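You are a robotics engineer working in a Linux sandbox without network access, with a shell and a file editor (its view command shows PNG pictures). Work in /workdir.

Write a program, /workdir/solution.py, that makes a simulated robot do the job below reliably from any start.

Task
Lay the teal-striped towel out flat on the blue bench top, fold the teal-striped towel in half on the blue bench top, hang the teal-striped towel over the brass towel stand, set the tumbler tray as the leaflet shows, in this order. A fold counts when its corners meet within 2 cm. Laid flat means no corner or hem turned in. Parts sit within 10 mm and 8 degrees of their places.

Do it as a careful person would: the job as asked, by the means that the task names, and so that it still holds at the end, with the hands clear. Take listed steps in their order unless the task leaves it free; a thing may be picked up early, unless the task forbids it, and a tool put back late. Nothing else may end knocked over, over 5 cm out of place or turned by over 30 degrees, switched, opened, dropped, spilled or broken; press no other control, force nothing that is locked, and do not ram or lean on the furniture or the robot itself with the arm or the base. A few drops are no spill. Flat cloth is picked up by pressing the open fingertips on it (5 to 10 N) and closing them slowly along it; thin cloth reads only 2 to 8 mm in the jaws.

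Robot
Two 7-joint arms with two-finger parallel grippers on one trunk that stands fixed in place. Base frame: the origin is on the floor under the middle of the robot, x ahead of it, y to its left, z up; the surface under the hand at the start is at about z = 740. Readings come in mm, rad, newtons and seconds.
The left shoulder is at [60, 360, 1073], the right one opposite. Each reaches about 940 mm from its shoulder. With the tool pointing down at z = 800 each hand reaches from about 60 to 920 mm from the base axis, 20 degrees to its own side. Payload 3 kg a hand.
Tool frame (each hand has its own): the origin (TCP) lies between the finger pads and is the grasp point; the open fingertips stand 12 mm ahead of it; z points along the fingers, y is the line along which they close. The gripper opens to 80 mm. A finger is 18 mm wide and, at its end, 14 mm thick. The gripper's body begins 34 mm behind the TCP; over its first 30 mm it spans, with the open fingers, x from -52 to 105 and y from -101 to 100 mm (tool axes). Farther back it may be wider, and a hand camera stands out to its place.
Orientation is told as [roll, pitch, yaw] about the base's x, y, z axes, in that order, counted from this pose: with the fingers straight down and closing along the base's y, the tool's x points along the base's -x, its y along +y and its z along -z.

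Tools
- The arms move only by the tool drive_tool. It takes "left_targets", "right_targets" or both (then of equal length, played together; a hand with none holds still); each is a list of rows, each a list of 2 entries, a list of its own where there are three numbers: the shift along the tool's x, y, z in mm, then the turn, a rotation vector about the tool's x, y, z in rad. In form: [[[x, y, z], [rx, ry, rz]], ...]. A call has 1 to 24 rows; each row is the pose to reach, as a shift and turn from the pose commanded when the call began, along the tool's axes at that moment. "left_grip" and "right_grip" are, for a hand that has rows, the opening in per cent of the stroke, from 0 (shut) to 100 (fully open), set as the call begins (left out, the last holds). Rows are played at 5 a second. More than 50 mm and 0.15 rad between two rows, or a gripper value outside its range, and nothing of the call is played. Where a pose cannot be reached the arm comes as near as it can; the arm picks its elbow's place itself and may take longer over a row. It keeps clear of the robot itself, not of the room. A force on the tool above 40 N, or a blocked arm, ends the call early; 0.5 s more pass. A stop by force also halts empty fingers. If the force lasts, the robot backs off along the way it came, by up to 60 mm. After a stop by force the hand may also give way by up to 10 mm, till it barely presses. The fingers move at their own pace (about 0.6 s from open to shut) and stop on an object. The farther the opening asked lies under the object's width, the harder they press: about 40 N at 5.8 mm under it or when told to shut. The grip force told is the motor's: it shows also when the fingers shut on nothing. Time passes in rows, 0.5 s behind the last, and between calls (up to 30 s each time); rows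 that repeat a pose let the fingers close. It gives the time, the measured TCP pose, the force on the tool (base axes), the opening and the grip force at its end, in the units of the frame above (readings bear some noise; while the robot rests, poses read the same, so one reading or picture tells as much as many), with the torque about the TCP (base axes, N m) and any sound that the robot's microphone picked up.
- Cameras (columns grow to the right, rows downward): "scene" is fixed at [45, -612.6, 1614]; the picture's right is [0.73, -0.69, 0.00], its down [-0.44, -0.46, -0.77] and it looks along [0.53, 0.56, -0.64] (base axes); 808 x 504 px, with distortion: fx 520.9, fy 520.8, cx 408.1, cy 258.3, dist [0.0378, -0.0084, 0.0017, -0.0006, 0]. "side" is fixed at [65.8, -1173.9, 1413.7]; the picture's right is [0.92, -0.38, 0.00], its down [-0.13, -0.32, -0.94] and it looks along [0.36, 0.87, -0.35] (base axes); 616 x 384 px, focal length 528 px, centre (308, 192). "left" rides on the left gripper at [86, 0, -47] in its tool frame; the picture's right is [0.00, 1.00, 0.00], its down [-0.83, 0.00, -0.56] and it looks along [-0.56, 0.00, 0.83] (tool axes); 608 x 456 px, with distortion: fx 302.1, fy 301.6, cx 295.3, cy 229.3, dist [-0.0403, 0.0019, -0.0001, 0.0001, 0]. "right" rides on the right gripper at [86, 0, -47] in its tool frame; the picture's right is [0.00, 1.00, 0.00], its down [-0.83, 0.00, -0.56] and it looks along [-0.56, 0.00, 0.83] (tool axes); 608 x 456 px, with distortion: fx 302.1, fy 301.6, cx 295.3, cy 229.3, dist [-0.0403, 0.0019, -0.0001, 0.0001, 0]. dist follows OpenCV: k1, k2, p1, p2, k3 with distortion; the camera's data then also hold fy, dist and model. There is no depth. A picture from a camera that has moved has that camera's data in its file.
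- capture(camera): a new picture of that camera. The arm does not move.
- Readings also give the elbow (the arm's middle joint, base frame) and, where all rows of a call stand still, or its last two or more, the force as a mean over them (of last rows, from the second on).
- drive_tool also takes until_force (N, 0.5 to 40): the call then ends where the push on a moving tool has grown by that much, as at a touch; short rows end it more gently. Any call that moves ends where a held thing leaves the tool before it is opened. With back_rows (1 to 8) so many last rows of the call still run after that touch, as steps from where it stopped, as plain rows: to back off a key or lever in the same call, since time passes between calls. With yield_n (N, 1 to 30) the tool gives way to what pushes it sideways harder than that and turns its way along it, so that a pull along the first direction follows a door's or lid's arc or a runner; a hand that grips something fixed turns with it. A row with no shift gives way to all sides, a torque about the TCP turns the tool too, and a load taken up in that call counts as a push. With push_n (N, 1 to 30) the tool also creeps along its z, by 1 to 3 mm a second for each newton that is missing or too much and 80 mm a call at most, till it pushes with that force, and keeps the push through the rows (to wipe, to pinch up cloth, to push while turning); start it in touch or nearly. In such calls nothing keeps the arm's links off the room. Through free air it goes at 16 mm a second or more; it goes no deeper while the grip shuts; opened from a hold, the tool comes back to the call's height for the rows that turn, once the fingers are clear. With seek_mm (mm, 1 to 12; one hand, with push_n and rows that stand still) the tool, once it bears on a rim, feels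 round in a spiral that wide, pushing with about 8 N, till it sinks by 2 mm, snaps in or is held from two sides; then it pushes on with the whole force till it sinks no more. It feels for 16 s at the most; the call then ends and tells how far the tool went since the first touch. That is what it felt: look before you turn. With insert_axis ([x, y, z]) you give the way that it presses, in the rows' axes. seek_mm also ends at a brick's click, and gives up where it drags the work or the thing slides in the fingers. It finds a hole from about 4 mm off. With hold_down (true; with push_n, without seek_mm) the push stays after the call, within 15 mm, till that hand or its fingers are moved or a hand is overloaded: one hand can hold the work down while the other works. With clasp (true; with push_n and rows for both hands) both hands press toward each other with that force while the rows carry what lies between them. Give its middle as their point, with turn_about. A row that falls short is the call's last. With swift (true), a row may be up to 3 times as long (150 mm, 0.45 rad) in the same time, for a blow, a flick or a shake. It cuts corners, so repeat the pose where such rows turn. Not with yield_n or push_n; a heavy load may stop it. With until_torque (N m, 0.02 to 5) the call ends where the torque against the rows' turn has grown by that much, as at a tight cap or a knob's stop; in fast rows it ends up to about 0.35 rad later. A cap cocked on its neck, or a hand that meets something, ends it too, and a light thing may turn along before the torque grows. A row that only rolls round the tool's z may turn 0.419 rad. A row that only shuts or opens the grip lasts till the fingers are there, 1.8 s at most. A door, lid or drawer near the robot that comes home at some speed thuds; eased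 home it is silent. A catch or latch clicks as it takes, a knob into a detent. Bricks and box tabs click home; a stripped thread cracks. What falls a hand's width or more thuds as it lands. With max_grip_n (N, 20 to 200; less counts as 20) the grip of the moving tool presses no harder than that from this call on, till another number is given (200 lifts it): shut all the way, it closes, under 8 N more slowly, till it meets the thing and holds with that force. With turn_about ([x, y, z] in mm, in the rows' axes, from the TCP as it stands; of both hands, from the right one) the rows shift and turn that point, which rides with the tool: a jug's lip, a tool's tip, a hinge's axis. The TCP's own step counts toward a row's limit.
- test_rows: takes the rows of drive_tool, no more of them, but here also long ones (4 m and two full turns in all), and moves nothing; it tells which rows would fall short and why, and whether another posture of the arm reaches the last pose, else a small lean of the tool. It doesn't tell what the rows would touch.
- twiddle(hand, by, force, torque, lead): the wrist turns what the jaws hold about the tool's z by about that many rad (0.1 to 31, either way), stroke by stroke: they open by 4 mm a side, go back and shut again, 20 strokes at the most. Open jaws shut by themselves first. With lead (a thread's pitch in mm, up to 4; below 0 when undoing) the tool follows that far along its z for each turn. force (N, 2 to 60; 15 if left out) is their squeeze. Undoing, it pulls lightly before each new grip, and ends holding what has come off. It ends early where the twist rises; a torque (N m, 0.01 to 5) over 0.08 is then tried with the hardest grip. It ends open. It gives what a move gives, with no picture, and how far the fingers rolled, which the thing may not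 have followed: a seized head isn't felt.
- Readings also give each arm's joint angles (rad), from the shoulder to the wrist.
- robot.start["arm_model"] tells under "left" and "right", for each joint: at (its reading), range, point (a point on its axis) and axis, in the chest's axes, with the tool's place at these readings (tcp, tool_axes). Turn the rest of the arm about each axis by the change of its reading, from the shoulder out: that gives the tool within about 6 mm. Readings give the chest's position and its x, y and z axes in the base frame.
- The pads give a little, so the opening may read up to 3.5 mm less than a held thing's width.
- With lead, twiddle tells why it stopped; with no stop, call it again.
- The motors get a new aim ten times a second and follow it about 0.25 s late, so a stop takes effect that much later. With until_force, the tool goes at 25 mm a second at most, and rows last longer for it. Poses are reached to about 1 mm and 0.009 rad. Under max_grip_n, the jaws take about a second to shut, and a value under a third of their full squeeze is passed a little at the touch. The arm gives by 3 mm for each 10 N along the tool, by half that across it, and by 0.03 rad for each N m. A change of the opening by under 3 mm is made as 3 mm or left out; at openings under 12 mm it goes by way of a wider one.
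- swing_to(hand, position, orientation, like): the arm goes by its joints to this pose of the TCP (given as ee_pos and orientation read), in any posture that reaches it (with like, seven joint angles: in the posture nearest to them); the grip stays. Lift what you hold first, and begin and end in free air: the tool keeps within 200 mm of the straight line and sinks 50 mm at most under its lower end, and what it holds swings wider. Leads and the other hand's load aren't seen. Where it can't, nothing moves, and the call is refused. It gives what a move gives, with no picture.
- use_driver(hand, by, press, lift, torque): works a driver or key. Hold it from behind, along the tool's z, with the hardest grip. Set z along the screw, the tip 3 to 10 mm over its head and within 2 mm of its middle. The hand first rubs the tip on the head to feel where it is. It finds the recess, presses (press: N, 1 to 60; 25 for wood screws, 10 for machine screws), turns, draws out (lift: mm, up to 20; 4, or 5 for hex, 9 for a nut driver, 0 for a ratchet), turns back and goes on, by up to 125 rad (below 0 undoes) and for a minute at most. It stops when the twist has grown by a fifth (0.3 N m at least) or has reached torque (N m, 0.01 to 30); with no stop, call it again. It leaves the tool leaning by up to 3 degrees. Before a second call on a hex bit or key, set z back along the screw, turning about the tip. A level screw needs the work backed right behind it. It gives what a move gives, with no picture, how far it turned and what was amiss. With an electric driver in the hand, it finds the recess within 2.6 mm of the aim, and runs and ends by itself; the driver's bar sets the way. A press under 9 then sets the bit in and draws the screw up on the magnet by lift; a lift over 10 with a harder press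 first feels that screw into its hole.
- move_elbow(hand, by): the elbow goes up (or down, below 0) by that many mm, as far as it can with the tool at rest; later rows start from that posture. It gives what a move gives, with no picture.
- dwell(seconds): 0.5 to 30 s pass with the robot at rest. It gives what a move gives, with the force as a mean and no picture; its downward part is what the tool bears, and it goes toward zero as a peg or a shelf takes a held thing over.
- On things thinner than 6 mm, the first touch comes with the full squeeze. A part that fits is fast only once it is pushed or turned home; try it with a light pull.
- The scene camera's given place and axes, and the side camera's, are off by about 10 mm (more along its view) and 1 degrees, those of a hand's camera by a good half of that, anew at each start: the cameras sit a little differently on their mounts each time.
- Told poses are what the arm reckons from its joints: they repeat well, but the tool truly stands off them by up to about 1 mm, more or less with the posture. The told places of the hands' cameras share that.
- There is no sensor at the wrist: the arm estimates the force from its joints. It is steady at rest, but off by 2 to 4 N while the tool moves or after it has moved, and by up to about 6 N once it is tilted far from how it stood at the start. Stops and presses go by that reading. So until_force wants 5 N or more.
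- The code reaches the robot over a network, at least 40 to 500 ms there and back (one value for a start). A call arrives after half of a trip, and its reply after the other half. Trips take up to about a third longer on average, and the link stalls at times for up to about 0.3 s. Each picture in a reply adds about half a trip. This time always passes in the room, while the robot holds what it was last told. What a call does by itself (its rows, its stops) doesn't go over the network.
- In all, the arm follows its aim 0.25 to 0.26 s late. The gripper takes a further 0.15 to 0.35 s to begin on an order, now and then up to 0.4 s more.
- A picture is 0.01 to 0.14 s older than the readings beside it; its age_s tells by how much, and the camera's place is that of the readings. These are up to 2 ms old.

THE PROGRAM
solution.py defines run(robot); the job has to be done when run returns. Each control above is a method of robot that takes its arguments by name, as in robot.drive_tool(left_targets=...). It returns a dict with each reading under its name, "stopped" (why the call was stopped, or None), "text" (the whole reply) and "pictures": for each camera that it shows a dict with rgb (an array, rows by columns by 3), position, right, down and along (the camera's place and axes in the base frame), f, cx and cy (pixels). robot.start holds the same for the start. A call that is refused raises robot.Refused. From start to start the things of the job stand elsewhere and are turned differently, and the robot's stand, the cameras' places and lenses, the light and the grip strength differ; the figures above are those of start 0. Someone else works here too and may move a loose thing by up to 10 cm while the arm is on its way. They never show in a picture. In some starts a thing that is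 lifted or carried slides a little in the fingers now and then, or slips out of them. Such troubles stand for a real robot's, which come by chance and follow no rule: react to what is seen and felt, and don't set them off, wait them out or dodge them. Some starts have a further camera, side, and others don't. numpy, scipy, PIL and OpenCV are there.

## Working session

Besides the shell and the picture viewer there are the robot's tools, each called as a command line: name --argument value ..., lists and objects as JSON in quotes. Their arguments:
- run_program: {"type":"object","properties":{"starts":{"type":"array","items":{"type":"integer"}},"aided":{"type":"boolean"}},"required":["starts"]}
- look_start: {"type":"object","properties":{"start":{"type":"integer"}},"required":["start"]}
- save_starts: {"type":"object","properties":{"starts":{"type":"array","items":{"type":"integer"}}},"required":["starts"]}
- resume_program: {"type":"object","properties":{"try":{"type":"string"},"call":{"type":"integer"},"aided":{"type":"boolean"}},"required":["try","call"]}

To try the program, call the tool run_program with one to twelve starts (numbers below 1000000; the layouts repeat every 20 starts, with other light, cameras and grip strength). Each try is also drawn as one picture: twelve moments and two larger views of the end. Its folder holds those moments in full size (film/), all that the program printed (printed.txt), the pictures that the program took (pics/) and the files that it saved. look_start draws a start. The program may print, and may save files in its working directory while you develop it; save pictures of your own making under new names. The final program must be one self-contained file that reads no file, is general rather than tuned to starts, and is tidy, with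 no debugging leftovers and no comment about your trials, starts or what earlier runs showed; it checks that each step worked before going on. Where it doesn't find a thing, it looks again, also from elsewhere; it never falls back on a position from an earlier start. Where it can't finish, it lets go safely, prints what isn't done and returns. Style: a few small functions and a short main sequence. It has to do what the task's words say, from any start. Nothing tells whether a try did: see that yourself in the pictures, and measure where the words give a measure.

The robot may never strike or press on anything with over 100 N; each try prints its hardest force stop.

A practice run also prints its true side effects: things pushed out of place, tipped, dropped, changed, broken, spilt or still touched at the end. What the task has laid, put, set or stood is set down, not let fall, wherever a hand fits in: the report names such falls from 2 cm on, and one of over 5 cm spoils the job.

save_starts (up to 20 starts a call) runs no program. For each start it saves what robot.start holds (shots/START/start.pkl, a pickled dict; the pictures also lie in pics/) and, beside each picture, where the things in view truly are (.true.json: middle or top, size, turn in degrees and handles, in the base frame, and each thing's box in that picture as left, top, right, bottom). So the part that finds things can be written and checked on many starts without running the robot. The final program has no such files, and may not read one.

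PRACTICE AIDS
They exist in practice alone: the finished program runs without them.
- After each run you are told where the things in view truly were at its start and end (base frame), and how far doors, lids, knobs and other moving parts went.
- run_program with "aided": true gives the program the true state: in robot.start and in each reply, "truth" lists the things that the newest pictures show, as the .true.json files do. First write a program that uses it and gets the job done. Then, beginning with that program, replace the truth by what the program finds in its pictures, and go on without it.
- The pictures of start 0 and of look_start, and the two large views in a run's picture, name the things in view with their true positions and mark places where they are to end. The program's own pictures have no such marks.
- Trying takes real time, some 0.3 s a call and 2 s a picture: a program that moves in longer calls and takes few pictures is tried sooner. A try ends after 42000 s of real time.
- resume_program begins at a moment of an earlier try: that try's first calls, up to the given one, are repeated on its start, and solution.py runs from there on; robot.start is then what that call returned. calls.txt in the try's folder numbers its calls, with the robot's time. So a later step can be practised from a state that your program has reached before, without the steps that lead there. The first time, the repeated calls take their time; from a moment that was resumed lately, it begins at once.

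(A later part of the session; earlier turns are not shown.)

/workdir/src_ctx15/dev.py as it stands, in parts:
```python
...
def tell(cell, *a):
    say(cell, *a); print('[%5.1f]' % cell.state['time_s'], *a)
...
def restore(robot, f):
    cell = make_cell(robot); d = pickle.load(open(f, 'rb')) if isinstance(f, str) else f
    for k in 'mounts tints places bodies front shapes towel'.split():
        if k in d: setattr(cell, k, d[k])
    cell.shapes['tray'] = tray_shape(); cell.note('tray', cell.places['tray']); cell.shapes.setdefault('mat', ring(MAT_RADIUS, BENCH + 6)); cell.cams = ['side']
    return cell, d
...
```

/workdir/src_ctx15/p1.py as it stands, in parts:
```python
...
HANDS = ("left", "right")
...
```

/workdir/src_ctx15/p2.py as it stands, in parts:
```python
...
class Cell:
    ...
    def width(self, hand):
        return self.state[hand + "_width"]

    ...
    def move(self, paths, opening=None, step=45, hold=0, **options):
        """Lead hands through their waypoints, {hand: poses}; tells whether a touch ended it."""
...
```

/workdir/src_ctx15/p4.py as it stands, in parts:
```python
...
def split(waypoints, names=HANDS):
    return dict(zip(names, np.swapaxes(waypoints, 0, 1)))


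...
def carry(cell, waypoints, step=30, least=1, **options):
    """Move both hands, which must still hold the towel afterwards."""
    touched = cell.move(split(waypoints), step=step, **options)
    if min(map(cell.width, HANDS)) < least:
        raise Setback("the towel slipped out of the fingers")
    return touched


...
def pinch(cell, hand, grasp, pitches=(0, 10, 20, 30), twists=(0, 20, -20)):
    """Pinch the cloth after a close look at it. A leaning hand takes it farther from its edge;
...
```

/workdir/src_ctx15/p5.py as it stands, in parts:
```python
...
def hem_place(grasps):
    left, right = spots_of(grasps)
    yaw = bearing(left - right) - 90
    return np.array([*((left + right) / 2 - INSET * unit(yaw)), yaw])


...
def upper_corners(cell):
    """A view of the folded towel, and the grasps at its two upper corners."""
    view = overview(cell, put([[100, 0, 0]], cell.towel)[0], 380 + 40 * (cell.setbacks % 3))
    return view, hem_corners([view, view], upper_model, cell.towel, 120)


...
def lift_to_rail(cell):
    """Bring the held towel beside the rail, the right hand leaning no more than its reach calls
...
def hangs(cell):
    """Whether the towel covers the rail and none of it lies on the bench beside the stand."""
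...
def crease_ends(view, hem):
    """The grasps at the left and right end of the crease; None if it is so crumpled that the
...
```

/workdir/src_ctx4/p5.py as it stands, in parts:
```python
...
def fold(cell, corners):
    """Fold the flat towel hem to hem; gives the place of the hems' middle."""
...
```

View /workdir/tmp/s.png

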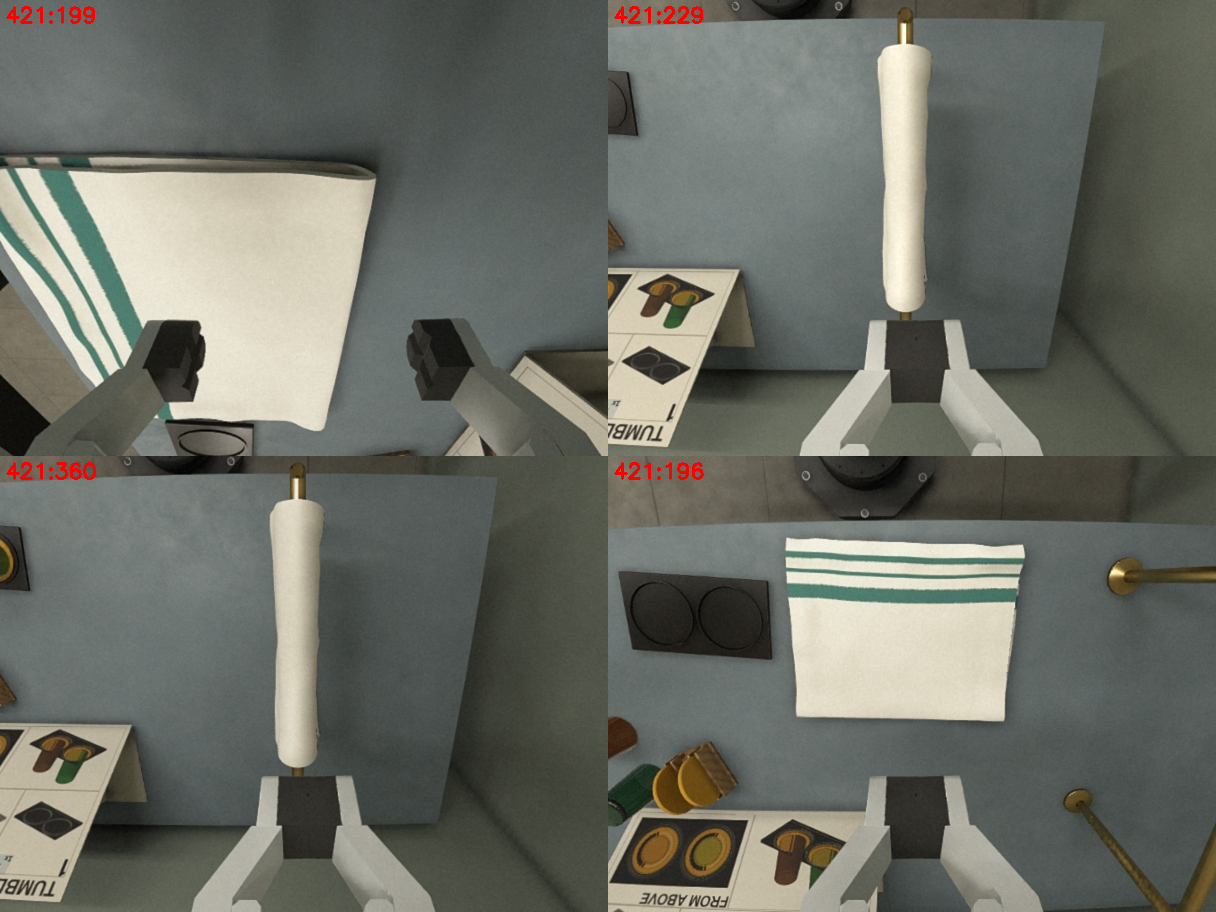

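```bash
cd /workdir && sed -n 1,135p solution.py
```

```text
"""Lay a towel flat, fold it, hang it over its stand, then set the tumbler tray.

Lengths are in mm and angles in degrees, in the base frame. A hand's pose is
[x, y, z, roll, pitch, yaw]; the place of a thing on the bench is [x, y, yaw].
"""
import itertools
from collections import namedtuple
from contextlib import suppress

import cv2
import numpy as np
from scipy.ndimage import maximum_filter1d
from scipy.optimize import least_squares
from scipy.spatial.distance import cdist
from scipy.spatial.transform import Rotation

HANDS = ("left", "right")
SIDE, OTHER = {"left": 1, "right": -1}, {"left": "right", "right": "left"}
SHOULDER = {"left": np.array([60, 360, 1073]), "right": np.array([60, -360, 1073])}
UPPER_ARM, FOREARM = 327, 393
MID_YAW = {"left": -65, "right": 65}       # middle of each wrist's travel
CAMERA = np.array([86, 0, -47])            # hand camera in the tool frame
CAMERA_TILT = 34                           # between its view and the fingers

BENCH = 740
CLOTH = BENCH + 4
TOWEL_LENGTH, TOWEL_WIDTH = 480, 298
INSET = 20                                 # a corner is pinched this far inside both edges
CREASE_INSET = 42                          # the folded towel is pinched this far from its crease
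RAIL, RAIL_LENGTH = BENCH + 213, 360
LEAFLET_SLOPE, LEAFLET_HEIGHT = np.tan(np.radians(30)), 262
TRAY_FLOOR, RING_OFFSET = BENCH + 6, 47    # the rings lie this far from the tray's middle
MAT_RADIUS, MAT_TOP = 38, TRAY_FLOOR + 6
MAT_CENTRE, SLOTS = BENCH + 44, (22, -22)  # where the mats stand in their rack
GLASS_HEIGHT = 85


class Setback(Exception):
    """A step did not come out as it should."""


class OutOfReach(Setback):
    """An arm cannot get where it is needed."""


# ------------------------------------------------------------------ geometry

def unit(yaw):
    return np.array([np.cos(np.radians(yaw)), np.sin(np.radians(yaw))])


def bearing(vector):
    return np.degrees(np.arctan2(vector[1], vector[0]))


def apart(first, second):
    """The distance between two spots, places or poses as seen from above."""
    return np.hypot(first[0] - second[0], first[1] - second[1])


def wrap(angle, middle=0, period=360):
    return (angle - middle + period / 2) % period - period / 2 + middle


def ramp(value, low, high):
    return np.clip((value - low) / (high - low), 0, 1)


def lattice(*ticks):
    return np.array(list(itertools.product(*ticks)), float)


def rod(start, end, count):
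    return np.linspace(start, end, count)


def ring(radius, z, angles=range(0, 360, 20)):
    return np.array([[*(radius * unit(angle)), z] for angle in angles])


def put(points, places):
    """Points of a thing's own frame in the base frame, for one place or many."""
    x, y, yaw = np.moveaxis(np.asarray(places, float)[..., None], -2, 0)
    u, v, z = np.asarray(points, float).T
    cos, sin = np.cos(np.radians(yaw)), np.sin(np.radians(yaw))
    return np.stack(np.broadcast_arrays(x + u * cos - v * sin, y + u * sin + v * cos, z), -1)


def axes_of(pose):
    turn = Rotation.from_euler("xyz", np.asarray(pose)[..., 3:], degrees=True)
    return turn.as_matrix() @ np.diag([-1, 1, -1])


def hand_pose(xy, z, yaw, pitch=0, roll=0):
    return np.array([xy[0], xy[1], z, roll, pitch, yaw], float)


def shifted(pose, dx=0, dy=0, dz=0):
    return np.add(pose, [dx, dy, dz, 0, 0, 0])


def backed_off(pose, distance):
    return shifted(pose, *(-distance * axes_of(pose)[:, 2]))


def viewpoint(xy, distance, yaw=0, tilt=5, aside=0):
    """The hand's pose from which its camera sees a spot of the bench, `tilt` off the vertical
    and `aside` off the picture's middle, away from the fingers."""
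    pose = hand_pose(xy, BENCH, yaw, CAMERA_TILT - aside - tilt)
    ahead, across = unit(CAMERA_TILT - aside)
    return shifted(pose, *(-axes_of(pose) @ (CAMERA + distance * np.array([-across, 0, ahead]))))


# ------------------------------------------------------------------ pictures

class View:
    """A hand camera's picture, with the correction of that camera's mount."""

    def __init__(self, picture, mount=np.zeros(6)):
        told = np.column_stack([picture[key] for key in ("right", "down", "along")])
        self.origin = picture["position"] + told @ mount[3:]
        self.axes = told @ Rotation.from_rotvec(mount[:3]).as_matrix()
        self.lens = np.array([[picture["f"], 0, picture["cx"]],
                              [0, picture.get("fy", picture["f"]), picture["cy"]], [0, 0, 1]])
        self.dist = np.array(picture.get("dist", np.zeros(5)), float)
        self.rgb = np.asarray(picture["rgb"])
        self.maps = {}

    def pixels(self, points):
        x, y, z = np.moveaxis((points - self.origin) @ self.axes, -1, 0)
        x, y = x / np.maximum(z, 1), y / np.maximum(z, 1)
        r2 = np.minimum(x * x + y * y, 3)
        gain = 1 + self.dist[0] * r2 + self.dist[1] * r2 * r2
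        return np.stack([x * gain, y * gain], -1) * np.diag(self.lens)[:2] + self.lens[:2, 2]
```

```bash
cd /workdir && sed -n 300,400p solution.py; sed -n 795,1000p solution.py
```

```text
    def rims(z, *margins):
        return np.concatenate([outline(100 + m, 53 + m, z) for m in margins])
    return Model("tray or mat", [0, 0, TRAY_FLOOR], [("tray", rims(BENCH + 7, -2, -8), rims(BENCH + 4, 3, 9))])


def stand_points(count):
    ends = [[-RAIL_LENGTH / 2, 0, RAIL], [RAIL_LENGTH / 2, 0, RAIL]]
    return np.concatenate([rod(*ends, count)] + [rod(end, [*end[:2], BENCH + 5], count) for end in ends])


def stand_model():
    skin = np.concatenate([stand_points(10) + offset for offset in 4 * np.r_[np.eye(3), -np.eye(3)]])
    return Model("brass", [0, 0, RAIL], [("brass", skin, None)])


def patch(side, along, across=(3, 9, 16), z=CLOTH):
    """Points of the towel, given from a corner along its long edge and across, in the frame
    of that corner's pinch point: x runs in along the long edge, the hem toward y * side."""
    return (lattice(along, across, [z]) - [INSET, INSET, 0]) * [1, side, 1]


def stripe_cue(side, across):
    return "stripe", patch(side, (19, 22, 42, 63, 73), across), patch(side, (5, 11, 29, 35, 51), across)


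def edge_cues(side, size=1, z=CLOTH):
    along, across = size * np.array([6, 14, 24, 34, 46]), size * np.array([4, 9, 14])
    return [("cloth", patch(side, (4, 9), across, z), patch(side, (-4, -9), across, z)),
            ("cloth", patch(side, along, (3, 7), z), patch(side, along, (-3, -7), z))]


def corner_model(side, size=1):
    """A corner that lies flat."""
    stripes = stripe_cue(side, size * np.array([3, 9, 16]))
    return Model("teal", patch(side, [68], [10])[0], edge_cues(side, size) + [stripes])


def upper_model(side):
    """An upper corner of the fold, whose hem may be rippled where it was held."""
    across = (4, 14, 30, 50, 70)
    hem = "cloth", patch(side, (4, 9), across), patch(side, (-4, -9), across)
    cues = [hem, edge_cues(side, 2.2)[1], stripe_cue(side, across)]
    return corner_model(side)._replace(cues=[(material, on + [0, 0, 6], off + [0, 0, 6]) for material, on, off in cues])


def tip_model(side):
    """A corner that sticks out of a heap, however bent; a pleat has more cloth beside it."""
    free = "cloth", patch(side, (6, 20, 34), (3, 7)), patch(side, (-8, 6, 20, 34), (-14, -22, -32))
    striped = "striped", patch(side, (22, 42, 60), [6]), None
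    return Model("striped", patch(side, [55], [8])[0], edge_cues(side) + [free, striped])


def end_model():
    """Any end that sticks out of a heap, against its x."""
    beside = np.r_[ring(30, CLOTH, range(60, 301, 20)), ring(42, CLOTH, range(120, 241, 20))]
    return Model("striped", [20, 0, CLOTH], [("cloth", lattice((-16, -8, 4, 20), (-3, 3), [CLOTH]), beside)])


def crease_model(side):
    """An end of the fold's crease; it is pinched farther in than a corner, to catch both layers."""
    deeper = np.array([CREASE_INSET - INSET, -4 * side, 0])
    cues = [(material, on - deeper, off - deeper) for material, on, off in edge_cues(side, 2.2, CLOTH + 6)]
    return Model("cloth", [0, 0, CLOTH + 8], cues)


def shown(views, material, points):
    """How much each point looks like a material, as a mean over the views that see it."""
    values = np.array([view.read(view.maps[material], points) for view in views])
    seen = ~np.isnan(values)
    return np.where(seen, values, 0).sum(0) / np.maximum(seen.sum(0), min(len(views), 2))


def score(views, cues, places):
    """From 0 to 1; every cue has to fit for a high score."""
    def level(material, points):
        return 0 if points is None else shown(views, material, put(points, places)).mean(-1)
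    contrasts = [level(material, on) - level(material, off) for material, on, off in cues]
    return (np.mean(contrasts, axis=0) + np.min(contrasts, axis=0)) / 2


def refine(views, cues, place, turn):
    steps = lattice((0, -1, 1), (0, -1, 1), (0, -1, 1)) * [3, 3, turn]
    for shrink in 0.85 ** np.arange(16):
        trials = place + steps * shrink
        scores = score(views, cues, trials)
        place = trials[scores.argmax()]
    return Match(place, scores.max())


def search(views, model, spots, yaws=(0,), count=1):
    """The best matches of a model whose landmark is at one of the spots, best first."""
    there = shown(views, model.material, np.column_stack([spots, np.full(len(spots), model.landmark[2])]))
    spots = spots[np.argsort(-there)[:min((there > 0.4).sum(), 2500)]]
    if not len(spots):
        return [Match(np.zeros(3), 0)]
    places = [np.column_stack([spots - put([model.landmark], [0, 0, yaw])[0, :2], np.full(len(spots), yaw)])
              for yaw in yaws]
    scores = np.concatenate([score(views, model.cues, part) for part in places])
    places, matches = np.concatenate(places), []
    for _ in range(count):
        place = places[scores.argmax()]
def path_room(cell, waypoints, opening=20):
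    paths = split(between(waypoints, 30))
    return min(cell.clearance(hand, paths[hand], opening, ["tray"]) for hand in HANDS)


def carry(cell, waypoints, step=30, least=1, **options):
    """Move both hands, which must still hold the towel afterwards."""
    touched = cell.move(split(waypoints), step=step, **options)
    if min(map(cell.width, HANDS)) < least:
        raise Setback("the towel slipped out of the fingers")
    return touched


def approach(hand, place, turn=0, pitch=0):
    """The hand's way down to cloth that lies at a place, ending just over it."""
    height = CLOTH + 9 * abs(np.sin(np.radians(pitch)))
    tips = hand_pose(place, height, wrap(place[2] + turn, MID_YAW[hand]), pitch)
    return np.array([backed_off(tips, distance) for distance in (112, 50, 17)])


def tip_height(pose, opening):
    """How far the lower fingertip is above the bench."""
    return pose[2] - abs(axes_of(pose)[2]) @ [9, opening / 2 + 14, 12] - BENCH


def press(cell, hand, shifts, opening, force, **options):
    """Move the fingertips by these shifts, pressed straight down unless the bench is bare under
    them. One jolt, as they meet something hard, is let pass."""
    pose = cell.pose(hand)
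    path = {hand: [shifted(pose, *shift) for shift in shifts]}
    if tip_height(pose, cell.width(hand)) > SKIM + 1:
        options.update(push_n=force, insert_axis=(-axes_of(pose)[2]).tolist())
    with suppress(Setback):
        return cell.move(path, opening, **options)
    cell.move(path, opening, **options)


def touch_down(cell, hand, way, opening, force):
    """Follow an approach, slowly at its end, until the fingertips press on what lies there."""
    lowest = shifted(way[2], dz=SKIM - tip_height(way[2], opening))
    cell.move({hand: way[1:2]})
    cell.move({hand: [way[2], lowest]}, step=3, until_force=10)
    press(cell, hand, [(0, 0)], opening, force, hold=1)


def relocate(view, grasp, span):
    place, fit = locate([view], grasp.model, grasp.place, span, 24)
    if fit < 0.5:
        raise Setback("the towel is not where it was seen")
    return grasp._replace(place=place)


def inward(view, place):
    """The direction from a place at the towel's edge to its bulk."""
    circle = ring(40, CLOTH)
    return unit(bearing(shown([view], "cloth", circle + [*place[:2], 0]) @ circle))


def close_on(cell, hand, way, grasp, force):
    """Go down to the cloth and shut the fingers along it; tells whether they hold it."""
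    drag = grasp.drag * unit(grasp.place[2])
    touch_down(cell, hand, way, grasp.opening, force)
    press(cell, hand, [drag], 0, force, step=6, hold=3, max_grip_n=200)
    if cell.width(hand) > grasp.least:
        cell.pinching.add(hand)
        return True
    if cell.width(hand) > 1:               # too little: spread out again what was gathered
        press(cell, hand, [-drag], grasp.opening, 7, step=6, hold=2)
    cell.move({hand: [backed_off(cell.pose(hand), 40)]}, grasp.opening)
    return False


def pinch(cell, hand, grasp, pitches=(0, 10, 20, 30), twists=(0, 20, -20)):
    """Pinch the cloth after a close look at it. A leaning hand takes it farther from its edge;
    so does one that has missed, which also presses harder."""
    misses = 0
    for _ in range(6):
        ways = [approach(hand, grasp.place, grasp.turn + twist, pitch) for twist in twists for pitch in pitches]
        way = cell.go(hand, ways, grasp.opening, "pinch the towel", enough=12)
        view = cell.look(hand)
        expected, grasp = grasp.place, relocate(view, grasp, 30)
        dx, dy, turn = grasp.place - expected
        if np.hypot(dx, dy) < 12 and abs(turn) < 15:
            way = shifted(way, *((3 * misses + 7 * ramp(way[0, 4], 10, 30)) * inward(view, grasp.place)))
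            if close_on(cell, hand, way + [dx, dy, 0, 0, 0, turn], grasp, 12 if misses else 10):
                return
            misses += 1
    raise Setback("the fingers did not catch the towel")


def slide(cell, hand, strokes, opening, force=7, step=12, turns=(0, -25, 25, -65, 65, -105, 105), over=()):
    """Press the fingertips on something flat and draw them along the first stroke that has room."""
    def way(stroke, turn, pitch):
        downs = [approach(hand, [*spot, MID_YAW[hand]], turn, pitch) for spot in stroke]
        return np.array([*downs[0], *(down[-1] for down in downs[1:]), downs[-1][0]])

    ways = [way(stroke, turn, pitch) for stroke in strokes for turn in turns for pitch in (0, 15, 30, 42)]
    way = cell.go(hand, ways, opening, "slide it", over, 10)
    touch_down(cell, hand, way, opening, force)
    press(cell, hand, (way[3:-1] - way[2])[:, :2], opening, force, step=step)
    cell.move({hand: way[-1:]})


def pinch_loose(cell, hand, grasp):
    """Pinch cloth that lies loosely, along either thread; if the hand has no room, draw the cloth clear."""
    for _ in range(3):
        with suppress(OutOfReach):
            return pinch(cell, hand, grasp, twists=(0, 90, -90, 20, -20, 70, -70))
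        shift = 50 * unit(bearing(free_middle(cell) + [40, 0, 0] - grasp.place))
        spots = put([[along, 0, 0] for along in range(0, 126, 25)], grasp.place)[:, :2]
        slide(cell, hand, [(spot, spot + shift) for spot in spots], 0)
        grasp = grasp._replace(place=grasp.place + [*shift, 0])
    raise Setback("there is no room to pinch the towel")


def release(cell, outward, names=HANDS):
    """Let go of corners so that they fall outward, and rise."""
    away = shifted(cell.poses(names), *(22 * outward))
    cell.pinching -= set(names)
    with suppress(OutOfReach):
        cell.move(split([away], names), 44, step=5)
        cell.move(split([shifted(away, dz=35)], names))


def trail(cell, hand):
    """Let the towel hang from one hand and lay it across the bench, its lowest corner first."""
    side, cell.towel = SIDE[hand], free_middle(cell)
    cell.park(OTHER[hand])
    way = [hand_pose(cell.towel[:2] + [0, side * y], BENCH + z, -90 * side, pitch) for y, z, pitch in TRAIL]
    if cell.pose(hand)[2] < BENCH + 90:
        cell.move({hand: [backed_off(cell.pose(hand), 90)]})
    cell.move({hand: cell.route(hand, way) or way[:1]}, step=30, hold=4)
    cell.move({hand: way[1:]}, step=20)


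def put_down(cell, names):
    """Lower the cloth in these hands to the bench and let go of it."""
    poses = cell.poses(names)
    poses[:, 2] = CLOTH + 28
    cell.move(split([poses], names), step=5, until_force=8)
    release(cell, -unit(0), names)


def lay_down(cell):
    """After a setback: lay what the hands still hold of the towel on the free part of the bench."""
    names = [hand for hand in HANDS if hand in cell.pinching and cell.width(hand) > 1]
    if not names:
        return
    heights = cell.poses(names)[:, 2] - BENCH
    if heights.max() > 120 and len(names) == 1:
        trail(cell, names[0])
    elif heights.max() > 120:
        cell.towel, gap = free_middle(cell), min(held(cell)[1], 300)
        cell.move(split([shifted(cell.poses(), dz=max(400 - heights.min(), 0)),
                         both(cell.towel, 120, BENCH + 400, gap), both(cell.towel, -30, BENCH + 100, gap)]), step=25)
    put_down(cell, names)


# ------------------------------------------------------------ laying it flat

# The towel's own frame has x across it and y along it. Its corners by their signs:
CORNERS = NEAR_LEFT, NEAR_RIGHT, FAR_LEFT, FAR_RIGHT = (-1, 1), (-1, -1), (1, 1), (1, -1)
HALF_TOWEL = np.array([TOWEL_WIDTH, TOWEL_LENGTH]) / 2
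HEM_GAP, EDGE_GAP = 2 * (HALF_TOWEL - INSET)  # between the corners' pinch points
BLUNT = 12                                 # a corner that lacks more of its tip is turned in
# The hands' way as they lay the towel down toward the robot: x in its frame, z and their lean back.
LAY = [(185, 1030, 20), (145, 1002, 20), (20, 885, 10), (-75, 800, 0), (-103, 772, 0)]
# The opened fingers' shifts after that, which brush the edge flat: in x, inward and in z.
SWEEP = [(-25, 4, -8), (-52, 7, -10), (-28, 7, 35)]


def side_of(corner):
    return -corner[0] * corner[1]


def find_corner(view, make_model, corner, middle, span=240):
    """The best match for one corner of a towel that lies round a spot, if possible with its hem aside."""
    guess = np.array([*(middle[:2] + [0, 100 * corner[1]]), -90 * corner[1] - 12])
    for turn in (32, 80):
        match = locate([view], make_model(side_of(corner)), guess, span, turn)
        if match.score > 0.6:
            break
    return match


def slack(spots):
    """For each corner and each other one, the shift away from it that a flat towel calls for."""
    flat = np.array(CORNERS) * (HALF_TOWEL - INSET)
    spans = spots[:, None] - spots
    lengths = np.linalg.norm(spans, axis=2)
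    short = np.maximum(np.linalg.norm(flat[:, None] - flat, axis=2) - lengths, 0)
    return spans * (short / np.maximum(lengths, 1))[..., None]


def bluntness(view, place, side):
    """How much is missing from the tip of a corner that ought to be square."""
    ticks = np.arange(-18, 60, 1.5)
    points = put(patch(side, ticks, ticks), place)
    mask = (shown([view], "cloth", points) > 0.5).reshape(len(ticks), -1)
    parts = cv2.connectedComponents(cv2.morphologyEx(mask.astype(np.uint8), cv2.MORPH_CLOSE, None))[1].ravel()
    cloth = points[parts == np.bincount(parts, mask.ravel()).argmax(), :2]
    u, v = (cloth @ -unit(place[2] + turn + np.arange(-20, 21, 4)) for turn in (0, 90 * side))
    return (u.max(0) + v.max(0) - (u + v).max(0)).min()


def bench_room(cell, places, without=()):
```

```bash
cd /workdir && sed -n 484,680p solution.py; cat src/dev.py; cat src/t_job.py; cat src/t.py
```

```text
def between(waypoints, step=45, turn=7.5):
    """Poses that lead through the waypoints, for one hand or for both, in small enough steps."""
    poses = []
    for start, end in zip(waypoints, waypoints[1:]):
        change = (end - start).reshape(-1, 6)
        count = max(np.linalg.norm(change[:, :3], axis=1).max() / step, abs(change[:, 3:]).sum(1).max() / turn)
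        poses.extend(np.linspace(start, end, int(np.ceil(count)) + 1)[1:])
    return np.array(poses or waypoints[-1:])


def rows_from(start, poses):
    axes = axes_of(start)
    turns = Rotation.from_matrix(axes.T @ axes_of(poses)).as_rotvec()
    return np.stack([(poses[:, :3] - start[:3]) @ axes, turns], 1).tolist()


class Cell:
    """The robot, with what it has found out about its cameras and the bench."""

    def __init__(self, robot):
        self.robot, self.state = robot, dict(robot.start)
        self.mounts, self.tints = {}, {}
        self.shapes = {name: thing.shape for name, thing in THINGS.items()}
        self.shapes["mat"] = ring(MAT_RADIUS, BENCH + 6)
        self.places, self.bodies = {}, {}
        self.front, self.towel, self.lower_corners = None, None, None
        self.load, self.taken_at, self.pinching = None, None, set()
        self.setbacks, self.touch_ups, self.lifts = 0, 0, []

    def pose(self, hand):
        roll, pitch, yaw = np.degrees(self.state[hand + "_orientation"])
        return np.array([*self.state[hand + "_ee_pos"], roll, pitch, wrap(yaw, MID_YAW[hand])])

    def poses(self, names=HANDS):
        return np.array([self.pose(hand) for hand in names])

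    def width(self, hand):
        return self.state[hand + "_width"]

    def picture(self, hand):
        return self.robot.capture(camera=hand)["pictures"][hand]

    def look(self, hand):
        view = View(self.picture(hand), self.mounts[hand])
        return view.classify(self.tints[hand], self.pose(hand), self.width(hand))

    def note(self, name, place):
        self.places[name], self.bodies[name] = place, put(self.shapes[name], place)

    def obstacles(self, without=()):
        return np.concatenate([body for name, body in self.bodies.items() if name not in without])

    def clearance(self, hand, poses, opening, without=()):
        """The least room that the hand and its load have at any of these poses, both from the
        things on the bench and from the pose where the elbow is fully bent."""
        points, boxes, poses = self.obstacles(without), hand_boxes(opening), np.reshape(poses, (-1, 6))
        wrists = wrist_spots(hand, poses)
        least = min(60, cdist(points, np.concatenate(wrists)).min() - 85,
                    (cdist([SHOULDER[hand]], wrists[0]).min() - 195) / 2)
        for pose, axes in zip(poses, axes_of(poses)):
            near = points[np.linalg.norm(points - pose[:3], axis=1) < 340] - pose[:3]
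            least = box_distance((near @ axes)[:, None], boxes[:, 0], boxes[:, 1]).min(initial=least)
            if self.load and hand == "right" and self.width(hand) < 65:   # not a mat that is held flat
                least = box_distance(near, *LOAD).min(initial=least)
        return least

    def reaches(self, paths):
        """Whether the hands can follow these waypoints from where they are."""
        poses = between([self.poses(paths), *np.stack(list(paths.values()), 1)], step=1000, turn=100)
        return "short" not in self.robot.test_rows(**self.rows(paths, poses))["text"]

    def rows(self, names, poses):
        return {hand + "_targets": rows_from(self.pose(hand), poses[:, i]) for i, hand in enumerate(names)}

    def move(self, paths, opening=None, step=45, hold=0, **options):
        """Lead hands through their waypoints, {hand: poses}; tells whether a touch ended it."""
        poses = between([self.poses(paths), *np.stack(list(paths.values()), 1)], step)
        poses = np.concatenate([poses, poses[-1:].repeat(hold, 0)])
        if opening is not None:
            options.update({hand + "_grip": opening / 0.8 for hand in paths})
        for part in np.array_split(poses, -(-len(poses) // 22)):
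            catch_up = between([self.poses(paths), part[0]], 48, 8)
            if len(catch_up) > 3:
                break
            self.state.update(self.robot.drive_tool(**self.rows(paths, np.r_[catch_up, part[1:]]), **options))
            stopped = self.state["stopped"]
            if stopped and "until_force" in options and ("as was asked" in stopped or "its limit" in stopped):
                return True
            if stopped:
                raise Setback(stopped)
        missed = np.linalg.norm((self.poses(paths) - poses[-1])[:, :3], axis=1).max()
        if missed > 10 and "push_n" not in options:
            raise OutOfReach("an arm did not reach its pose")
        return False

    def grip(self, hand, opening, hold=2, **options):
        self.move({hand: [self.pose(hand)]}, opening, hold=hold, **options)

    def route(self, hand, poses):
        """The lowest clear way to the first of these poses from which the arm can follow the rest."""
        start, goal = self.pose(hand), poses[0]

        def via(pose, height, out=0):
            radial = pose[:2] - SHOULDER[hand][:2]
            outward = max(out - np.linalg.norm(radial), 0) * unit(bearing(radial))
            return shifted(pose, *outward, max(height - pose[2], 0))
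        middle = (start + goal) / 2
        routes = [[via(start, height, out), via(middle, height, 1.1 * out), via(goal, height, out), goal]
                  for height in (BENCH + 50, BENCH + 180, BENCH + 260, BENCH + 340) for out in (0, 360)]
        opening = self.width(hand)
        ends = max(self.clearance(hand, [start, goal], opening) - 2, -5)
        rooms = np.array([self.clearance(hand, between([start, *route], 25), opening) for route in routes])
        order = np.argsort(-np.minimum(rooms, min(25, ends)), kind="stable")
        return next((routes[i] for i in order[rooms[order] >= min(5, ends)][:3]
                     if self.reaches({hand: routes[i] + list(poses[1:])})), None)

    def swing(self, hand, pose):
        """Go to a pose by the joints, into the arm's easy posture."""
        with suppress(self.robot.Refused):
            self.state.update(self.robot.swing_to(hand=hand, position=pose[:3].tolist(), like=EASY_POSTURE,
                                                  orientation=np.radians(pose[3:]).tolist()))

    def raise_elbow(self, hand):
        """Bring back an elbow that has swung out sideways, with the hand at rest."""
        elbow, tool = (self.state[hand + part] - SHOULDER[hand] for part in ("_elbow", "_ee_pos"))
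        if abs(elbow[:2] @ unit(bearing(tool) + 90)) > 110:
            with suppress(self.robot.Refused):
                self.state.update(self.robot.move_elbow(hand=hand, by=300))

    def relax(self, hand):
        """Untwist the upper arm of a free hand."""
        if abs(self.state[hand + "_joint angles"][2]) > 0.7:
            self.swing(hand, self.pose(hand))

    def unwind(self, hand):
        """Raise the hand, if need be by a swing, and park the arm in its easy posture."""
        pose = self.pose(hand)
        height = max(pose[2], BENCH + 340)
        with suppress(Setback):
            self.move({hand: [shifted(pose, dz=height - pose[2])]})
        if BENCH + 90 < self.pose(hand)[2] < BENCH + 200:
            self.swing(hand, hand_pose(pose, height, pose[5]))
        if self.pose(hand)[2] > BENCH + 200:
            self.swing(hand, PARKED[hand])

    def go(self, hand, ways, opening, what, without=(), enough=15):
        """Of several lists of waypoints, take the first that has room and is in reach, and travel
        to its beginning. If the arm's posture is in the way, unwind it and try once more."""
        routes = {}

        def usable(way):
            routes[hand] = self.route(hand, way)
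            return routes[hand]
        for last in (False, True):
            try:
                way = choose(ways, lambda way: self.clearance(hand, between(way, 25), opening, without),
                             usable, what, enough)
                self.move({hand: routes[hand]}, None if self.load and hand == "right" else opening)
                return way
            except OutOfReach:
                if last:
                    raise
                self.unwind(hand)

    def park(self, hand):
        self.go(hand, [[PARKED[hand]]], 80, "park")
        self.relax(hand)


def choose(options, room, usable, what, enough=15, least=3):
    """The first usable option with enough room; failing that, the usable one with the most."""
    tight = []
    for option in options:
        space = room(option)
        if space >= enough and usable(option):
            return option
        if least <= space < enough:
            tight.append((-space, len(tight), option))
    for _, _, option in sorted(tight):
        if usable(option):
            return option
    raise OutOfReach("there is no room to " + what)


# ------------------------------------------------------------------ the survey

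def stand_shape():
    feet = [ring(26, BENCH + 5) + [x, 0, 0] for x in (-RAIL_LENGTH / 2, RAIL_LENGTH / 2)]
    return np.concatenate([stand_points(24) + offset for offset in 9 * np.r_[np.eye(3), -np.eye(3)]] + feet)


def leaflet_shape(half_width):
    across, up = lattice(np.linspace(-half_width, half_width, 30), np.linspace(0, LEAFLET_HEIGHT, 18)).T
    return np.column_stack([up * LEAFLET_SLOPE, across, BENCH + up])


def rack_shape(slots):


# ---- dev
import time, pickle, traceback, json
JOINTS = open('joints.txt', 'w')
np.set_printoptions(precision=0, suppress=True, linewidth=200)
LOG = open('log.txt', 'w')
def say(cell, *a):
    print('[%5.1f]' % cell.state['time_s'], *a, file=LOG, flush=True)
def tell(cell, *a):
    say(cell, *a); print('[%5.1f]' % cell.state['time_s'], *a)
DEBUG = say
def truth(cell, rep):
    for t in rep.get('truth') or []:
        if 'own_corners' in t: say(cell, 'TRUTH', t['own_corners'], t['lies_open'], t['top_z'])
def snap(cell, *cams):
    for c in cams:
        if c == 'side' and 'side' not in cell.cams: c = 'scene'
        truth(cell, cell.robot.capture(camera=c))
def traced(name, before=(), after=(), show=True):
    f = globals()[name]
    def g(cell, *a, **k):
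        snap(cell, *before); t = time.process_time()
        r = f(cell, *a, **k)
        if show: say(cell, name, *[x for x in a if isinstance(x, str)], '' if r is None or isinstance(r, (View, dict)) else r, 'L', cell.pose('left'), cell.width('left'), 'R', cell.pose('right'), cell.width('right'), 'cpu %.1f' % (time.process_time() - t))
        snap(cell, *[a[0] if c == 'hand' else c for c in after])
        return r
    globals()[name] = g
_locate = locate
def locate(views, model, guess, span, turn=0):
    m = _locate(views, model, guess, span, turn); print('    locate', model.material, np.array(guess), span, '->', np.array2string(m.place, precision=1), '%.2f' % m.score, file=LOG, flush=True); return m
def dump(cell, tag, **extra):
    pickle.dump(dict(mounts=cell.mounts, tints=cell.tints, places=cell.places, bodies=cell.bodies, front=cell.front, towel=cell.towel, shapes=cell.shapes, **extra), open(tag + '.pkl', 'wb'))
    say(cell, 'CHECKPOINT', tag)
class Spy:
    def __init__(self, robot): self._r = robot; self.start = robot.start; self.Refused = robot.Refused
    def __getattr__(self, n):
        f = getattr(self._r, n)
        def g(**k):
            r = f(**k)
            if n == 'test_rows' and 'short' in r['text']: print('    no reach:', r['text'][:260].replace('\n', ' '), file=LOG, flush=True)
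            if n == 'drive_tool' and (r['stopped'] or 'sound' in r['text'].lower() or 'heard' in r['text'].lower()): print('    [%.1f] stop/sound:' % r['time_s'], r['stopped'], [l for l in r['text'].split('\n') if 'sound' in l.lower() or 'heard' in l.lower()], file=LOG, flush=True)
            if n in ('drive_tool', 'move_elbow', 'swing_to', 'dwell'):
                where = '>'.join(f.name for f in traceback.extract_stack() if f.filename.endswith('solution.py') and f.name not in ('g', 'run', 'persist', 'towel_steps', 'set_tray', 'move'))
                odd = [l for l in r['text'].split('\n') if not l.startswith(('time_s', 'left_', 'right_', 'chest', 'stops so far', 'stopped in', 'left joints allow', 'right joints allow')) and l.strip()]
                print(json.dumps(dict(t=r['time_s'], n=n, where=where, odd=odd, **{h: [np.array(r[h + p]).tolist() for p in ('_joint angles', '_ee_pos', '_orientation', '_elbow')] for h in HANDS})), file=JOINTS, flush=True)
                if odd: print('    [%.1f] ODD' % r['time_s'], where, odd, file=LOG, flush=True)
                if any('lean' in l for l in odd): print('[%.1f] LEANT' % r['time_s'], where, odd)
            if n in ('drive_tool', 'move_elbow', 'swing_to'):
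                for h in HANDS:
                    e, t = np.array(r[h + '_elbow']) - SHOULDER[h], np.array(r[h + '_ee_pos']) - SHOULDER[h]
                    off = e[:2] @ unit(bearing(t) + 90)
                    if POSTURE[0] or abs(off) > 130 and (h + '_targets' in k or k.get('hand') == h): print('    [%.1f] posture' % r['time_s'], n[:4], h, np.array(r[h + '_ee_pos']), np.degrees(r[h + '_orientation']), 'off %.0f' % off, np.round(r[h + '_joint angles'], 1).tolist(), file=LOG, flush=True)
            if r.get('time_s', 0) > LIMIT[0]: raise RuntimeError('dev time limit')
            return r
        return g
POSTURE, LIMIT = [0], [1500]
def make_cell(robot):
    cell = Cell(Spy(robot)); cell.cams = list(robot.start.get('pictures', {}))
    return cell
def failed(cell, e):
    tb = [f.name for f in traceback.extract_tb(e.__traceback__) if f.name != 'g']
    tell(cell, 'SETBACK', str(e)[:120], '>'.join(tb[1:])); say(cell, traceback.format_exc()); snap(cell, 'side', 'left', 'right')
_search = search
def search(views, model, spots, yaws=(0,), count=1):
    m = _search(views, model, spots, yaws, count)
    if len(yaws) == 24: print('    search', model.material, '->', np.array2string(m[0].place, precision=1), '%.2f' % m[0].score, file=LOG, flush=True)
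    return m
def restore(robot, f):
    cell = make_cell(robot); d = pickle.load(open(f, 'rb')) if isinstance(f, str) else f
    for k in 'mounts tints places bodies front shapes towel'.split():
        if k in d: setattr(cell, k, d[k])
    cell.shapes['tray'] = tray_shape(); cell.note('tray', cell.places['tray']); cell.shapes.setdefault('mat', ring(MAT_RADIUS, BENCH + 6)); cell.cams = ['side']
    return cell, d
FAILED = failed
def CHECKPOINT(cell, tag):
    dump(cell, tag); snap(cell, 'side')
_init = Cell.__init__
def _spy_init(self, robot):
    _init(self, robot if isinstance(robot, Spy) else Spy(robot)); self.cams = list(robot.start.get('pictures', {}))
Cell.__init__ = _spy_init
_run = run
def run(robot):
    try: _run(robot)
    except Exception as e:
        print(traceback.format_exc(), file=LOG, flush=True); print('CRASH', repr(e)[:150], [(f.name, f.lineno) for f in traceback.extract_tb(e.__traceback__)][-4:])
def look_hem(cell):
    S = cell.places['stand']
    ways = [[shifted(viewpoint(S[:2], d, yaw, tilt), dz=120)] for tilt in (70, 60, 50) for d in (290, 260) for yaw in (-90, -70, -55)]
    try: cell.go('left', ways, 0, 'x', enough=30)
    except Setback as e: return say(cell, 'no hem look', e)
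    v = cell.look('left')
    up, across = np.meshgrid(np.arange(240, 30, -.5), np.arange(190, -190, -.5), indexing='ij')
    P = put(np.column_stack([across.ravel(), 0 * up.ravel() + 15, BENCH + up.ravel()]), S).reshape(*up.shape, 3)
    cv2.imwrite('hem.png', np.nan_to_num(v.read(v.rgb.astype('f4'), P)).astype('u1')[..., ::-1])
    say(cell, 'hem look', cell.pose('left')); cell.park('left')
for n in 'plan_flat pinch slide trail spread put_down lay_down untuck smooth take_any_end take_near_edge hem_shift plan_fold pick_up set_down lay_mat stand_up'.split(): traced(n)
_set_tray = set_tray
def set_tray(cell):
    tell(cell, 'towel done', cell.lifts, cell.setbacks); _set_tray(cell); tell(cell, 'tray done', cell.setbacks)
def run(robot):
    cell, d = restore(robot, '/workdir/runs/111_start1211/fold.pkl'); cell.setbacks = 1
    try: persist(cell, hang_step, tries=5, setbacks=3); tell(cell, 'HUNG')
    except Setback as e: tell(cell, 'FAILED', e)
```

```bash
cd /workdir && ls -d runs/1[01][0-9]_* | awk -F_start '{ if ($2%20==3) print }'; ls runs/113_start1303 2>/dev/null; grep -n -E "CHECKPOINT|SETBACK" runs/113_start1303/log.txt runs/109_start*3/log.txt runs/111_start1203/log.txt; ls tmp/*.py tmp/*.sh *.sh | tr '\n' ' '; grep -n "CHECKPOINT\|DEBUG" src/p*.py
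```

```text
runs/101_start603
runs/104_start1023
runs/105_start1103
runs/107_start1203
runs/109_start1223
runs/111_start1203
runs/113_start1303
runs/114_start1403
calls.txt
film
film.png
flat.pkl
fold.pkl
hang.pkl
joints.txt
log.txt
pics
printed.txt
solution.py
survey.pkl
runs/113_start1303/log.txt:1:[  9.0] CHECKPOINT survey
runs/113_start1303/log.txt:46:[109.1] CHECKPOINT flat
runs/113_start1303/log.txt:68:[179.7] CHECKPOINT fold
runs/113_start1303/log.txt:84:[240.7] CHECKPOINT hang
runs/109_start1213/log.txt:1:[ 10.6] CHECKPOINT survey
runs/109_start1213/log.txt:36:[106.7] CHECKPOINT flat
runs/109_start1213/log.txt:58:[189.3] CHECKPOINT fold
runs/109_start1213/log.txt:73:[254.5] CHECKPOINT hang
runs/109_start1223/log.txt:1:[  8.0] CHECKPOINT survey
runs/109_start1223/log.txt:46:[101.4] CHECKPOINT flat
runs/109_start1223/log.txt:70:[170.8] CHECKPOINT fold
runs/109_start1223/log.txt:86:[228.5] CHECKPOINT hang
runs/109_start1223/log.txt:136:[325.1] SETBACK the fingers missed the green glass_step>pick_up
runs/111_start1203/log.txt:1:[  9.2] CHECKPOINT survey
runs/111_start1203/log.txt:21:[ 64.3] SETBACK stopped in row 20 (left hand): the held thing left the tool; the commanded pose is now the measured one flat_step>lay_anew>spread>carry>move
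runs/111_start1203/log.txt:139:[283.0] CHECKPOINT flat
runs/111_start1203/log.txt:158:[344.7] CHECKPOINT fold
runs/111_start1203/log.txt:182:[413.7] CHECKPOINT hang
f.sh lg.sh make.sh tmp/a.py tmp/all.sh tmp/arm.py tmp/arm1.py tmp/arm2.py tmp/ba.py tmp/bare.py tmp/blunt.py tmp/chk.py tmp/col.py tmp/col2.py tmp/corn.py tmp/cr.py tmp/crop.py tmp/dims.py tmp/e1.py tmp/e2.py tmp/e3.py tmp/e4.py tmp/e5.py tmp/e6.py tmp/e7.py tmp/ed.py tmp/edges.py tmp/f1.py tmp/f2.py tmp/f3.py tmp/fing.py tmp/first.py tmp/fl.py tmp/h1.py tmp/h2.py tmp/hem.py tmp/last.sh tmp/lay.py tmp/lf.py tmp/m1.py tmp/off.py tmp/ov.py tmp/ovs.py tmp/peeks.py tmp/plan.py tmp/plan1.py tmp/plan_old.py tmp/pp.py tmp/pt.py tmp/rv.py tmp/show.py tmp/sl.py tmp/sol_049.py tmp/sol_054.py tmp/sol_060.py tmp/sol_061.py tmp/sol_066.py tmp/sol_081.py tmp/sol_088.py tmp/sv.py tmp/t2.py tmp/t20.py tmp/t21.py tmp/t22.py tmp/t23.py tmp/t3.py tmp/t4.py tmp/t5.py tmp/t6.py tmp/t7.py tmp/t8.py tmp/t9.py tmp/ut.py tmp/w.py src/p4.py:72:    DEBUG(cell, "touch %.1f" % tip_height(cell.pose(hand), cell.width(hand)), cell.pose(hand)[3:5])
src/p4.py:97:    DEBUG(cell, "missed", hand, cell.pose(hand), grasp.place, cell.width(hand))
src/p4.py:482:    DEBUG(cell, 'flat', np.round(fits, 2).tolist(), short.max(1), places[:, :2].ravel())
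src/p4.py:485:        DEBUG(cell, 'blunt', blunt)
src/p5.py:97:            DEBUG(cell, "lower", hem, hem_place(lower), np.array(blunt), gap.round())
src/p5.py:128:    DEBUG(cell, "fold error", (spots_of(upper) - cell.lower_corners).ravel(), cell.towel)
src/p5.py:204:    DEBUG(cell, "hangs %.2f" % score([view], [("cloth", on, off)], stand))
src/p5.py:229:    DEBUG(cell, "carried", cell.width("left"), cell.width("right"), cell.pose("right"))
src/p7.py:49:    CHECKPOINT(cell, "flat")
src/p7.py:51:    CHECKPOINT(cell, "fold")
src/p7.py:53:    CHECKPOINT(cell, "hang")
src/p7.py:74:        CHECKPOINT(cell, "survey")
```

```bash
cd /workdir && sed -n 60,84p runs/113_start1303/log.txt | cut -c1-200; grep -n -E " (179|180)\.[0-9] s" runs/113_start1303/calls.txt;  grep -n -E " (170|171)\.[0-9] s" runs/109_start1223/calls.txt; sed -n 205,245p src/p5.py
cat > src/t.py <<'E'
def gaps(cell, tag):
    rep = cell.robot.capture(camera='left')
    for cam in ('right', 'scene'):
        if any('own_corners' in t for t in rep.get('truth') or []): break
        rep = cell.robot.capture(camera=cam)
    for t in rep.get('truth') or []:
        if 'own_corners' in t:
            c = np.array(t['own_corners']); tell(cell, tag, c[0], 'd03', c[0] - c[3], c[1], 'd12', c[1] - c[2], 'w', cell.width('left'), cell.width('right'))
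def run(robot):
    cell, d = restore(robot, '/workdir/runs/%s/fold.pkl' % RUN)
    view, upper = upper_corners(cell)
    cell.towel = hem_place(upper)
    ends = crease_ends(view, cell.towel)
    gaps(cell, 'bench')
    for hand, grasp in zip(HANDS, ends):
        pinch(cell, hand, grasp._replace(**GRASP)); gaps(cell, 'pinched ' + hand)
    over, *drape, back = lift_to_rail(cell); gaps(cell, 'lifted')
    carry(cell, [over], step=20, least=5, hold=4); gaps(cell, 'over')
    carry(cell, drape, step=20); gaps(cell, 'draped')
    cell.move(split(drape[-1:]), 40, hold=4)
    cell.pinching.clear()
    cell.move(split([back]), step=15)
    print(hangs(cell)); gaps(cell, 'end')
RUN, GRASP = '113_start1303', dict(drag=26)
E
./make.sh src/dev.py src/t.py
```

```text
[153.2] pinch right  L [506. -75. 796. -18.  -0.  -5.] 4.7 R [ 750. -101.  757.   -0.   10.  187.] 4.9 cpu 0.1
[153.2] plan_fold [496. 114.   0.] L [506. -75. 796. -18.  -0.  -5.] 4.7 R [ 750. -101.  757.   -0.   10.  187.] 4.9 cpu 0.0
    locate teal [516. 243.   0.] 60 -> [517.2 238.8   0.1] 0.98
    locate teal [516. -15.   0.] 60 -> [527.2 -17.    2.7] 0.96
[167.1] lower [496. 114.   0.] [502. 110.   2.] [4. 3.] 256.0
    locate teal [517. 240.   2.] 120 -> [514.6 240.    2.8] 0.78
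    locate teal [527. -18.   2.] 120 -> [514.9 -19.   -2. ] 0.88
[179.7] fold error [ -3.   1. -12.  -2.] [502. 110.   2.]
[179.7] CHECKPOINT fold
    locate teal [517. 240.   2.] 120 -> [514.9 239.    2.8] 0.79
    locate teal [527. -18.   2.] 120 -> [515.1 -19.2  -2. ] 0.88
    locate cloth [693. 239. 180.] 60 -> [696.5 248.6 184.3] 0.99
    locate cloth [693. -19. 180.] 60 -> [698.9 -23.  176.8] 0.99
    locate cloth [696. 249. 184.] 30 -> [694.5 241.4 178.4] 1.00
    [191.5] stop/sound: stopped in row 14 (left hand): the force on the tool changed by as much as was asked; the commanded pose now lies on the row's line, as far along as the tool got []
[191.5] touch 7.6 [-0.  0.]
[195.2] pinch left  L [670. 242. 759.   1.  -0. -91.] 10.9 R [ 420. -450. 1120.    0.    0.   32.] 79.8 cpu 0.1
    locate cloth [699. -23. 177.] 30 -> [701.7 -11.5 188.7] 1.00
    [204.1] stop/sound: stopped in row 15 (right hand): the force on the tool changed by as much as was asked; the commanded pose now lies on the row's line, as far along as the tool got []
[204.1] touch 8.0 [0. 0.]
[207.9] pinch right  L [670. 242. 761.   1.  -0. -91.] 10.4 R [680. -15. 759.  -0.  -0.  99.] 10.7 cpu 0.1
[216.7] carried 9.1 8.8 [ 562.  251. 1185.   75.    0.  -20.]
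    [227.7] posture driv right [539. 273. 961.] [ 75.   0. -20.] off -141 [0.2, 1.0, 0.9, 1.5, 2.6, 0.2, -1.8]
[240.7] hangs 1.00
[240.7] CHECKPOINT hang
118:118 179.7 s drive_tool
119:119 179.9 s capture
120:120 180.2 s capture
121:121 180.3 s test_rows
121:121 170.8 s drive_tool
122:122 170.8 s capture
123:123 171.0 s capture
124:124 171.1 s test_rows
    return score([view], [("cloth", on, off)], stand) > 0.7


def crease_ends(view, hem):
    """The grasps at the left and right end of the crease; None if it is so crumpled that the
    towel would hang out of balance."""
    along = TOWEL_LENGTH / 2 - CREASE_INSET
    guesses = put([[along, side * HEM_GAP / 2, hem[2] + 180] for side in (1, -1)], hem)
    ends = [relocate(view, Grasp(crease_model(side), guess, 90 * side, 66, 26, 6.5), 60)
            for side, guess in zip((1, -1), guesses)]
    return ends if min((spots_of(ends) - hem[:2]) @ unit(hem[2])) > along - 18 else None


def hang_step(cell):
    """Take the folded towel by its crease, drape it over the rail and tell whether it hangs there."""
    view, upper = upper_corners(cell)
    cell.towel = hem_place(upper)
    ends = crease_ends(view, cell.towel)
    if not ends:
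        refold(cell, upper)
        return persist(cell, fold_step, setbacks=3)
    for hand, grasp in zip(HANDS, ends):
        pinch(cell, hand, grasp)
    over, *drape, back = lift_to_rail(cell)
    DEBUG(cell, "carried", cell.width("left"), cell.width("right"), cell.pose("right"))
    carry(cell, [over], step=20, least=5, hold=4)
    carry(cell, drape, step=20)
    cell.move(split(drape[-1:]), 40, hold=4)
    cell.pinching.clear()
    cell.move(split([back]), step=15)
    return hangs(cell)
1899 solution.py
```

resume_program --try "113_start1303" --call 120 --aided true

```text
start 1303: the program ran to its end; ended at 241 s after 39 calls; force stops 0; side effects: none; picture: runs/116_start1303/film.png
truly, at the start (base frame, mm): teal-striped towel middle [614.0, 87.0, 760.0], its own corners [[484.0, 23.0, 743.0], [598.0, 62.0, 743.0], [721.0, 75.0, 762.0], [536.0, 245.0, 744.0]], 33% lying open; blue bench top top [815.0, 20.0, 740.0], turned -90.0 degrees; tumbler tray middle [548.0, -314.0, 744.0], turned 85.0 degrees; round mat middle [838.0, -199.0, 784.0], turned -18.0 degrees; tooth glass middle [678.0, -288.0, 783.0], turned -87.0 degrees; round mat middle [824.0, -241.0, 784.0], turned -18.0 degrees; tooth glass middle [719.0, -385.0, 783.0], turned -122.0 degrees
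truly, at the end (base frame, mm): teal-striped towel middle [695.0, 411.0, 913.0], its own corners [[838.0, 431.0, 866.0], [550.0, 429.0, 871.0], [554.0, 425.0, 846.0], [846.0, 433.0, 856.0]], 13% lying open; blue bench top top [815.0, 20.0, 740.0], turned -90.0 degrees; tumbler tray middle [548.0, -314.0, 744.0], turned 85.0 degrees; round mat middle [838.0, -199.0, 784.0], turned -18.0 degrees; tooth glass middle [678.0, -288.0, 783.0], turned -87.0 degrees; round mat middle [824.0, -241.0, 784.0], turned -18.0 degrees; tooth glass middle [719.0, -385.0, 783.0], turned -122.0 degrees
[182.5] bench [498. 255. 749.] d03 [-2. -5.  5.] [499. -33. 745.] d12 [-10.   5.   1.] w 0.0 79.8
[195.2] pinched left [500. 257. 748.] d03 [-3. -4.  5.] [501. -33. 745.] d12 [-10.   5.   1.] w 12.7 79.8
[207.4] pinched right [500. 257. 748.] d03 [-3. -4.  5.] [503. -33. 745.] d12 [-10.   5.   1.] w 12.5 13.0
[216.1] lifted [ 841.  290. 1023.] d03 [-7.  3.  5.] [ 547.  304. 1039.] d12 [-7.  0. 25.] w 13.0 11.4
[219.8] over [ 839.  474. 1022.] d03 [-7.  2.  4.] [ 547.  466. 1040.] d12 [-6.  0. 25.] w 13.0 11.4
[224.2] draped [841. 434. 874.] d03 [-5. -1. 12.] [548. 421. 886.] d12 [-4.  6. 27.] w 13.0 11.2
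True
[240.2] end [838. 431. 866.] d03 [-8. -2. 10.] [550. 429. 871.] d12 [-4.  4. 25.] w 0.0 80.1
```

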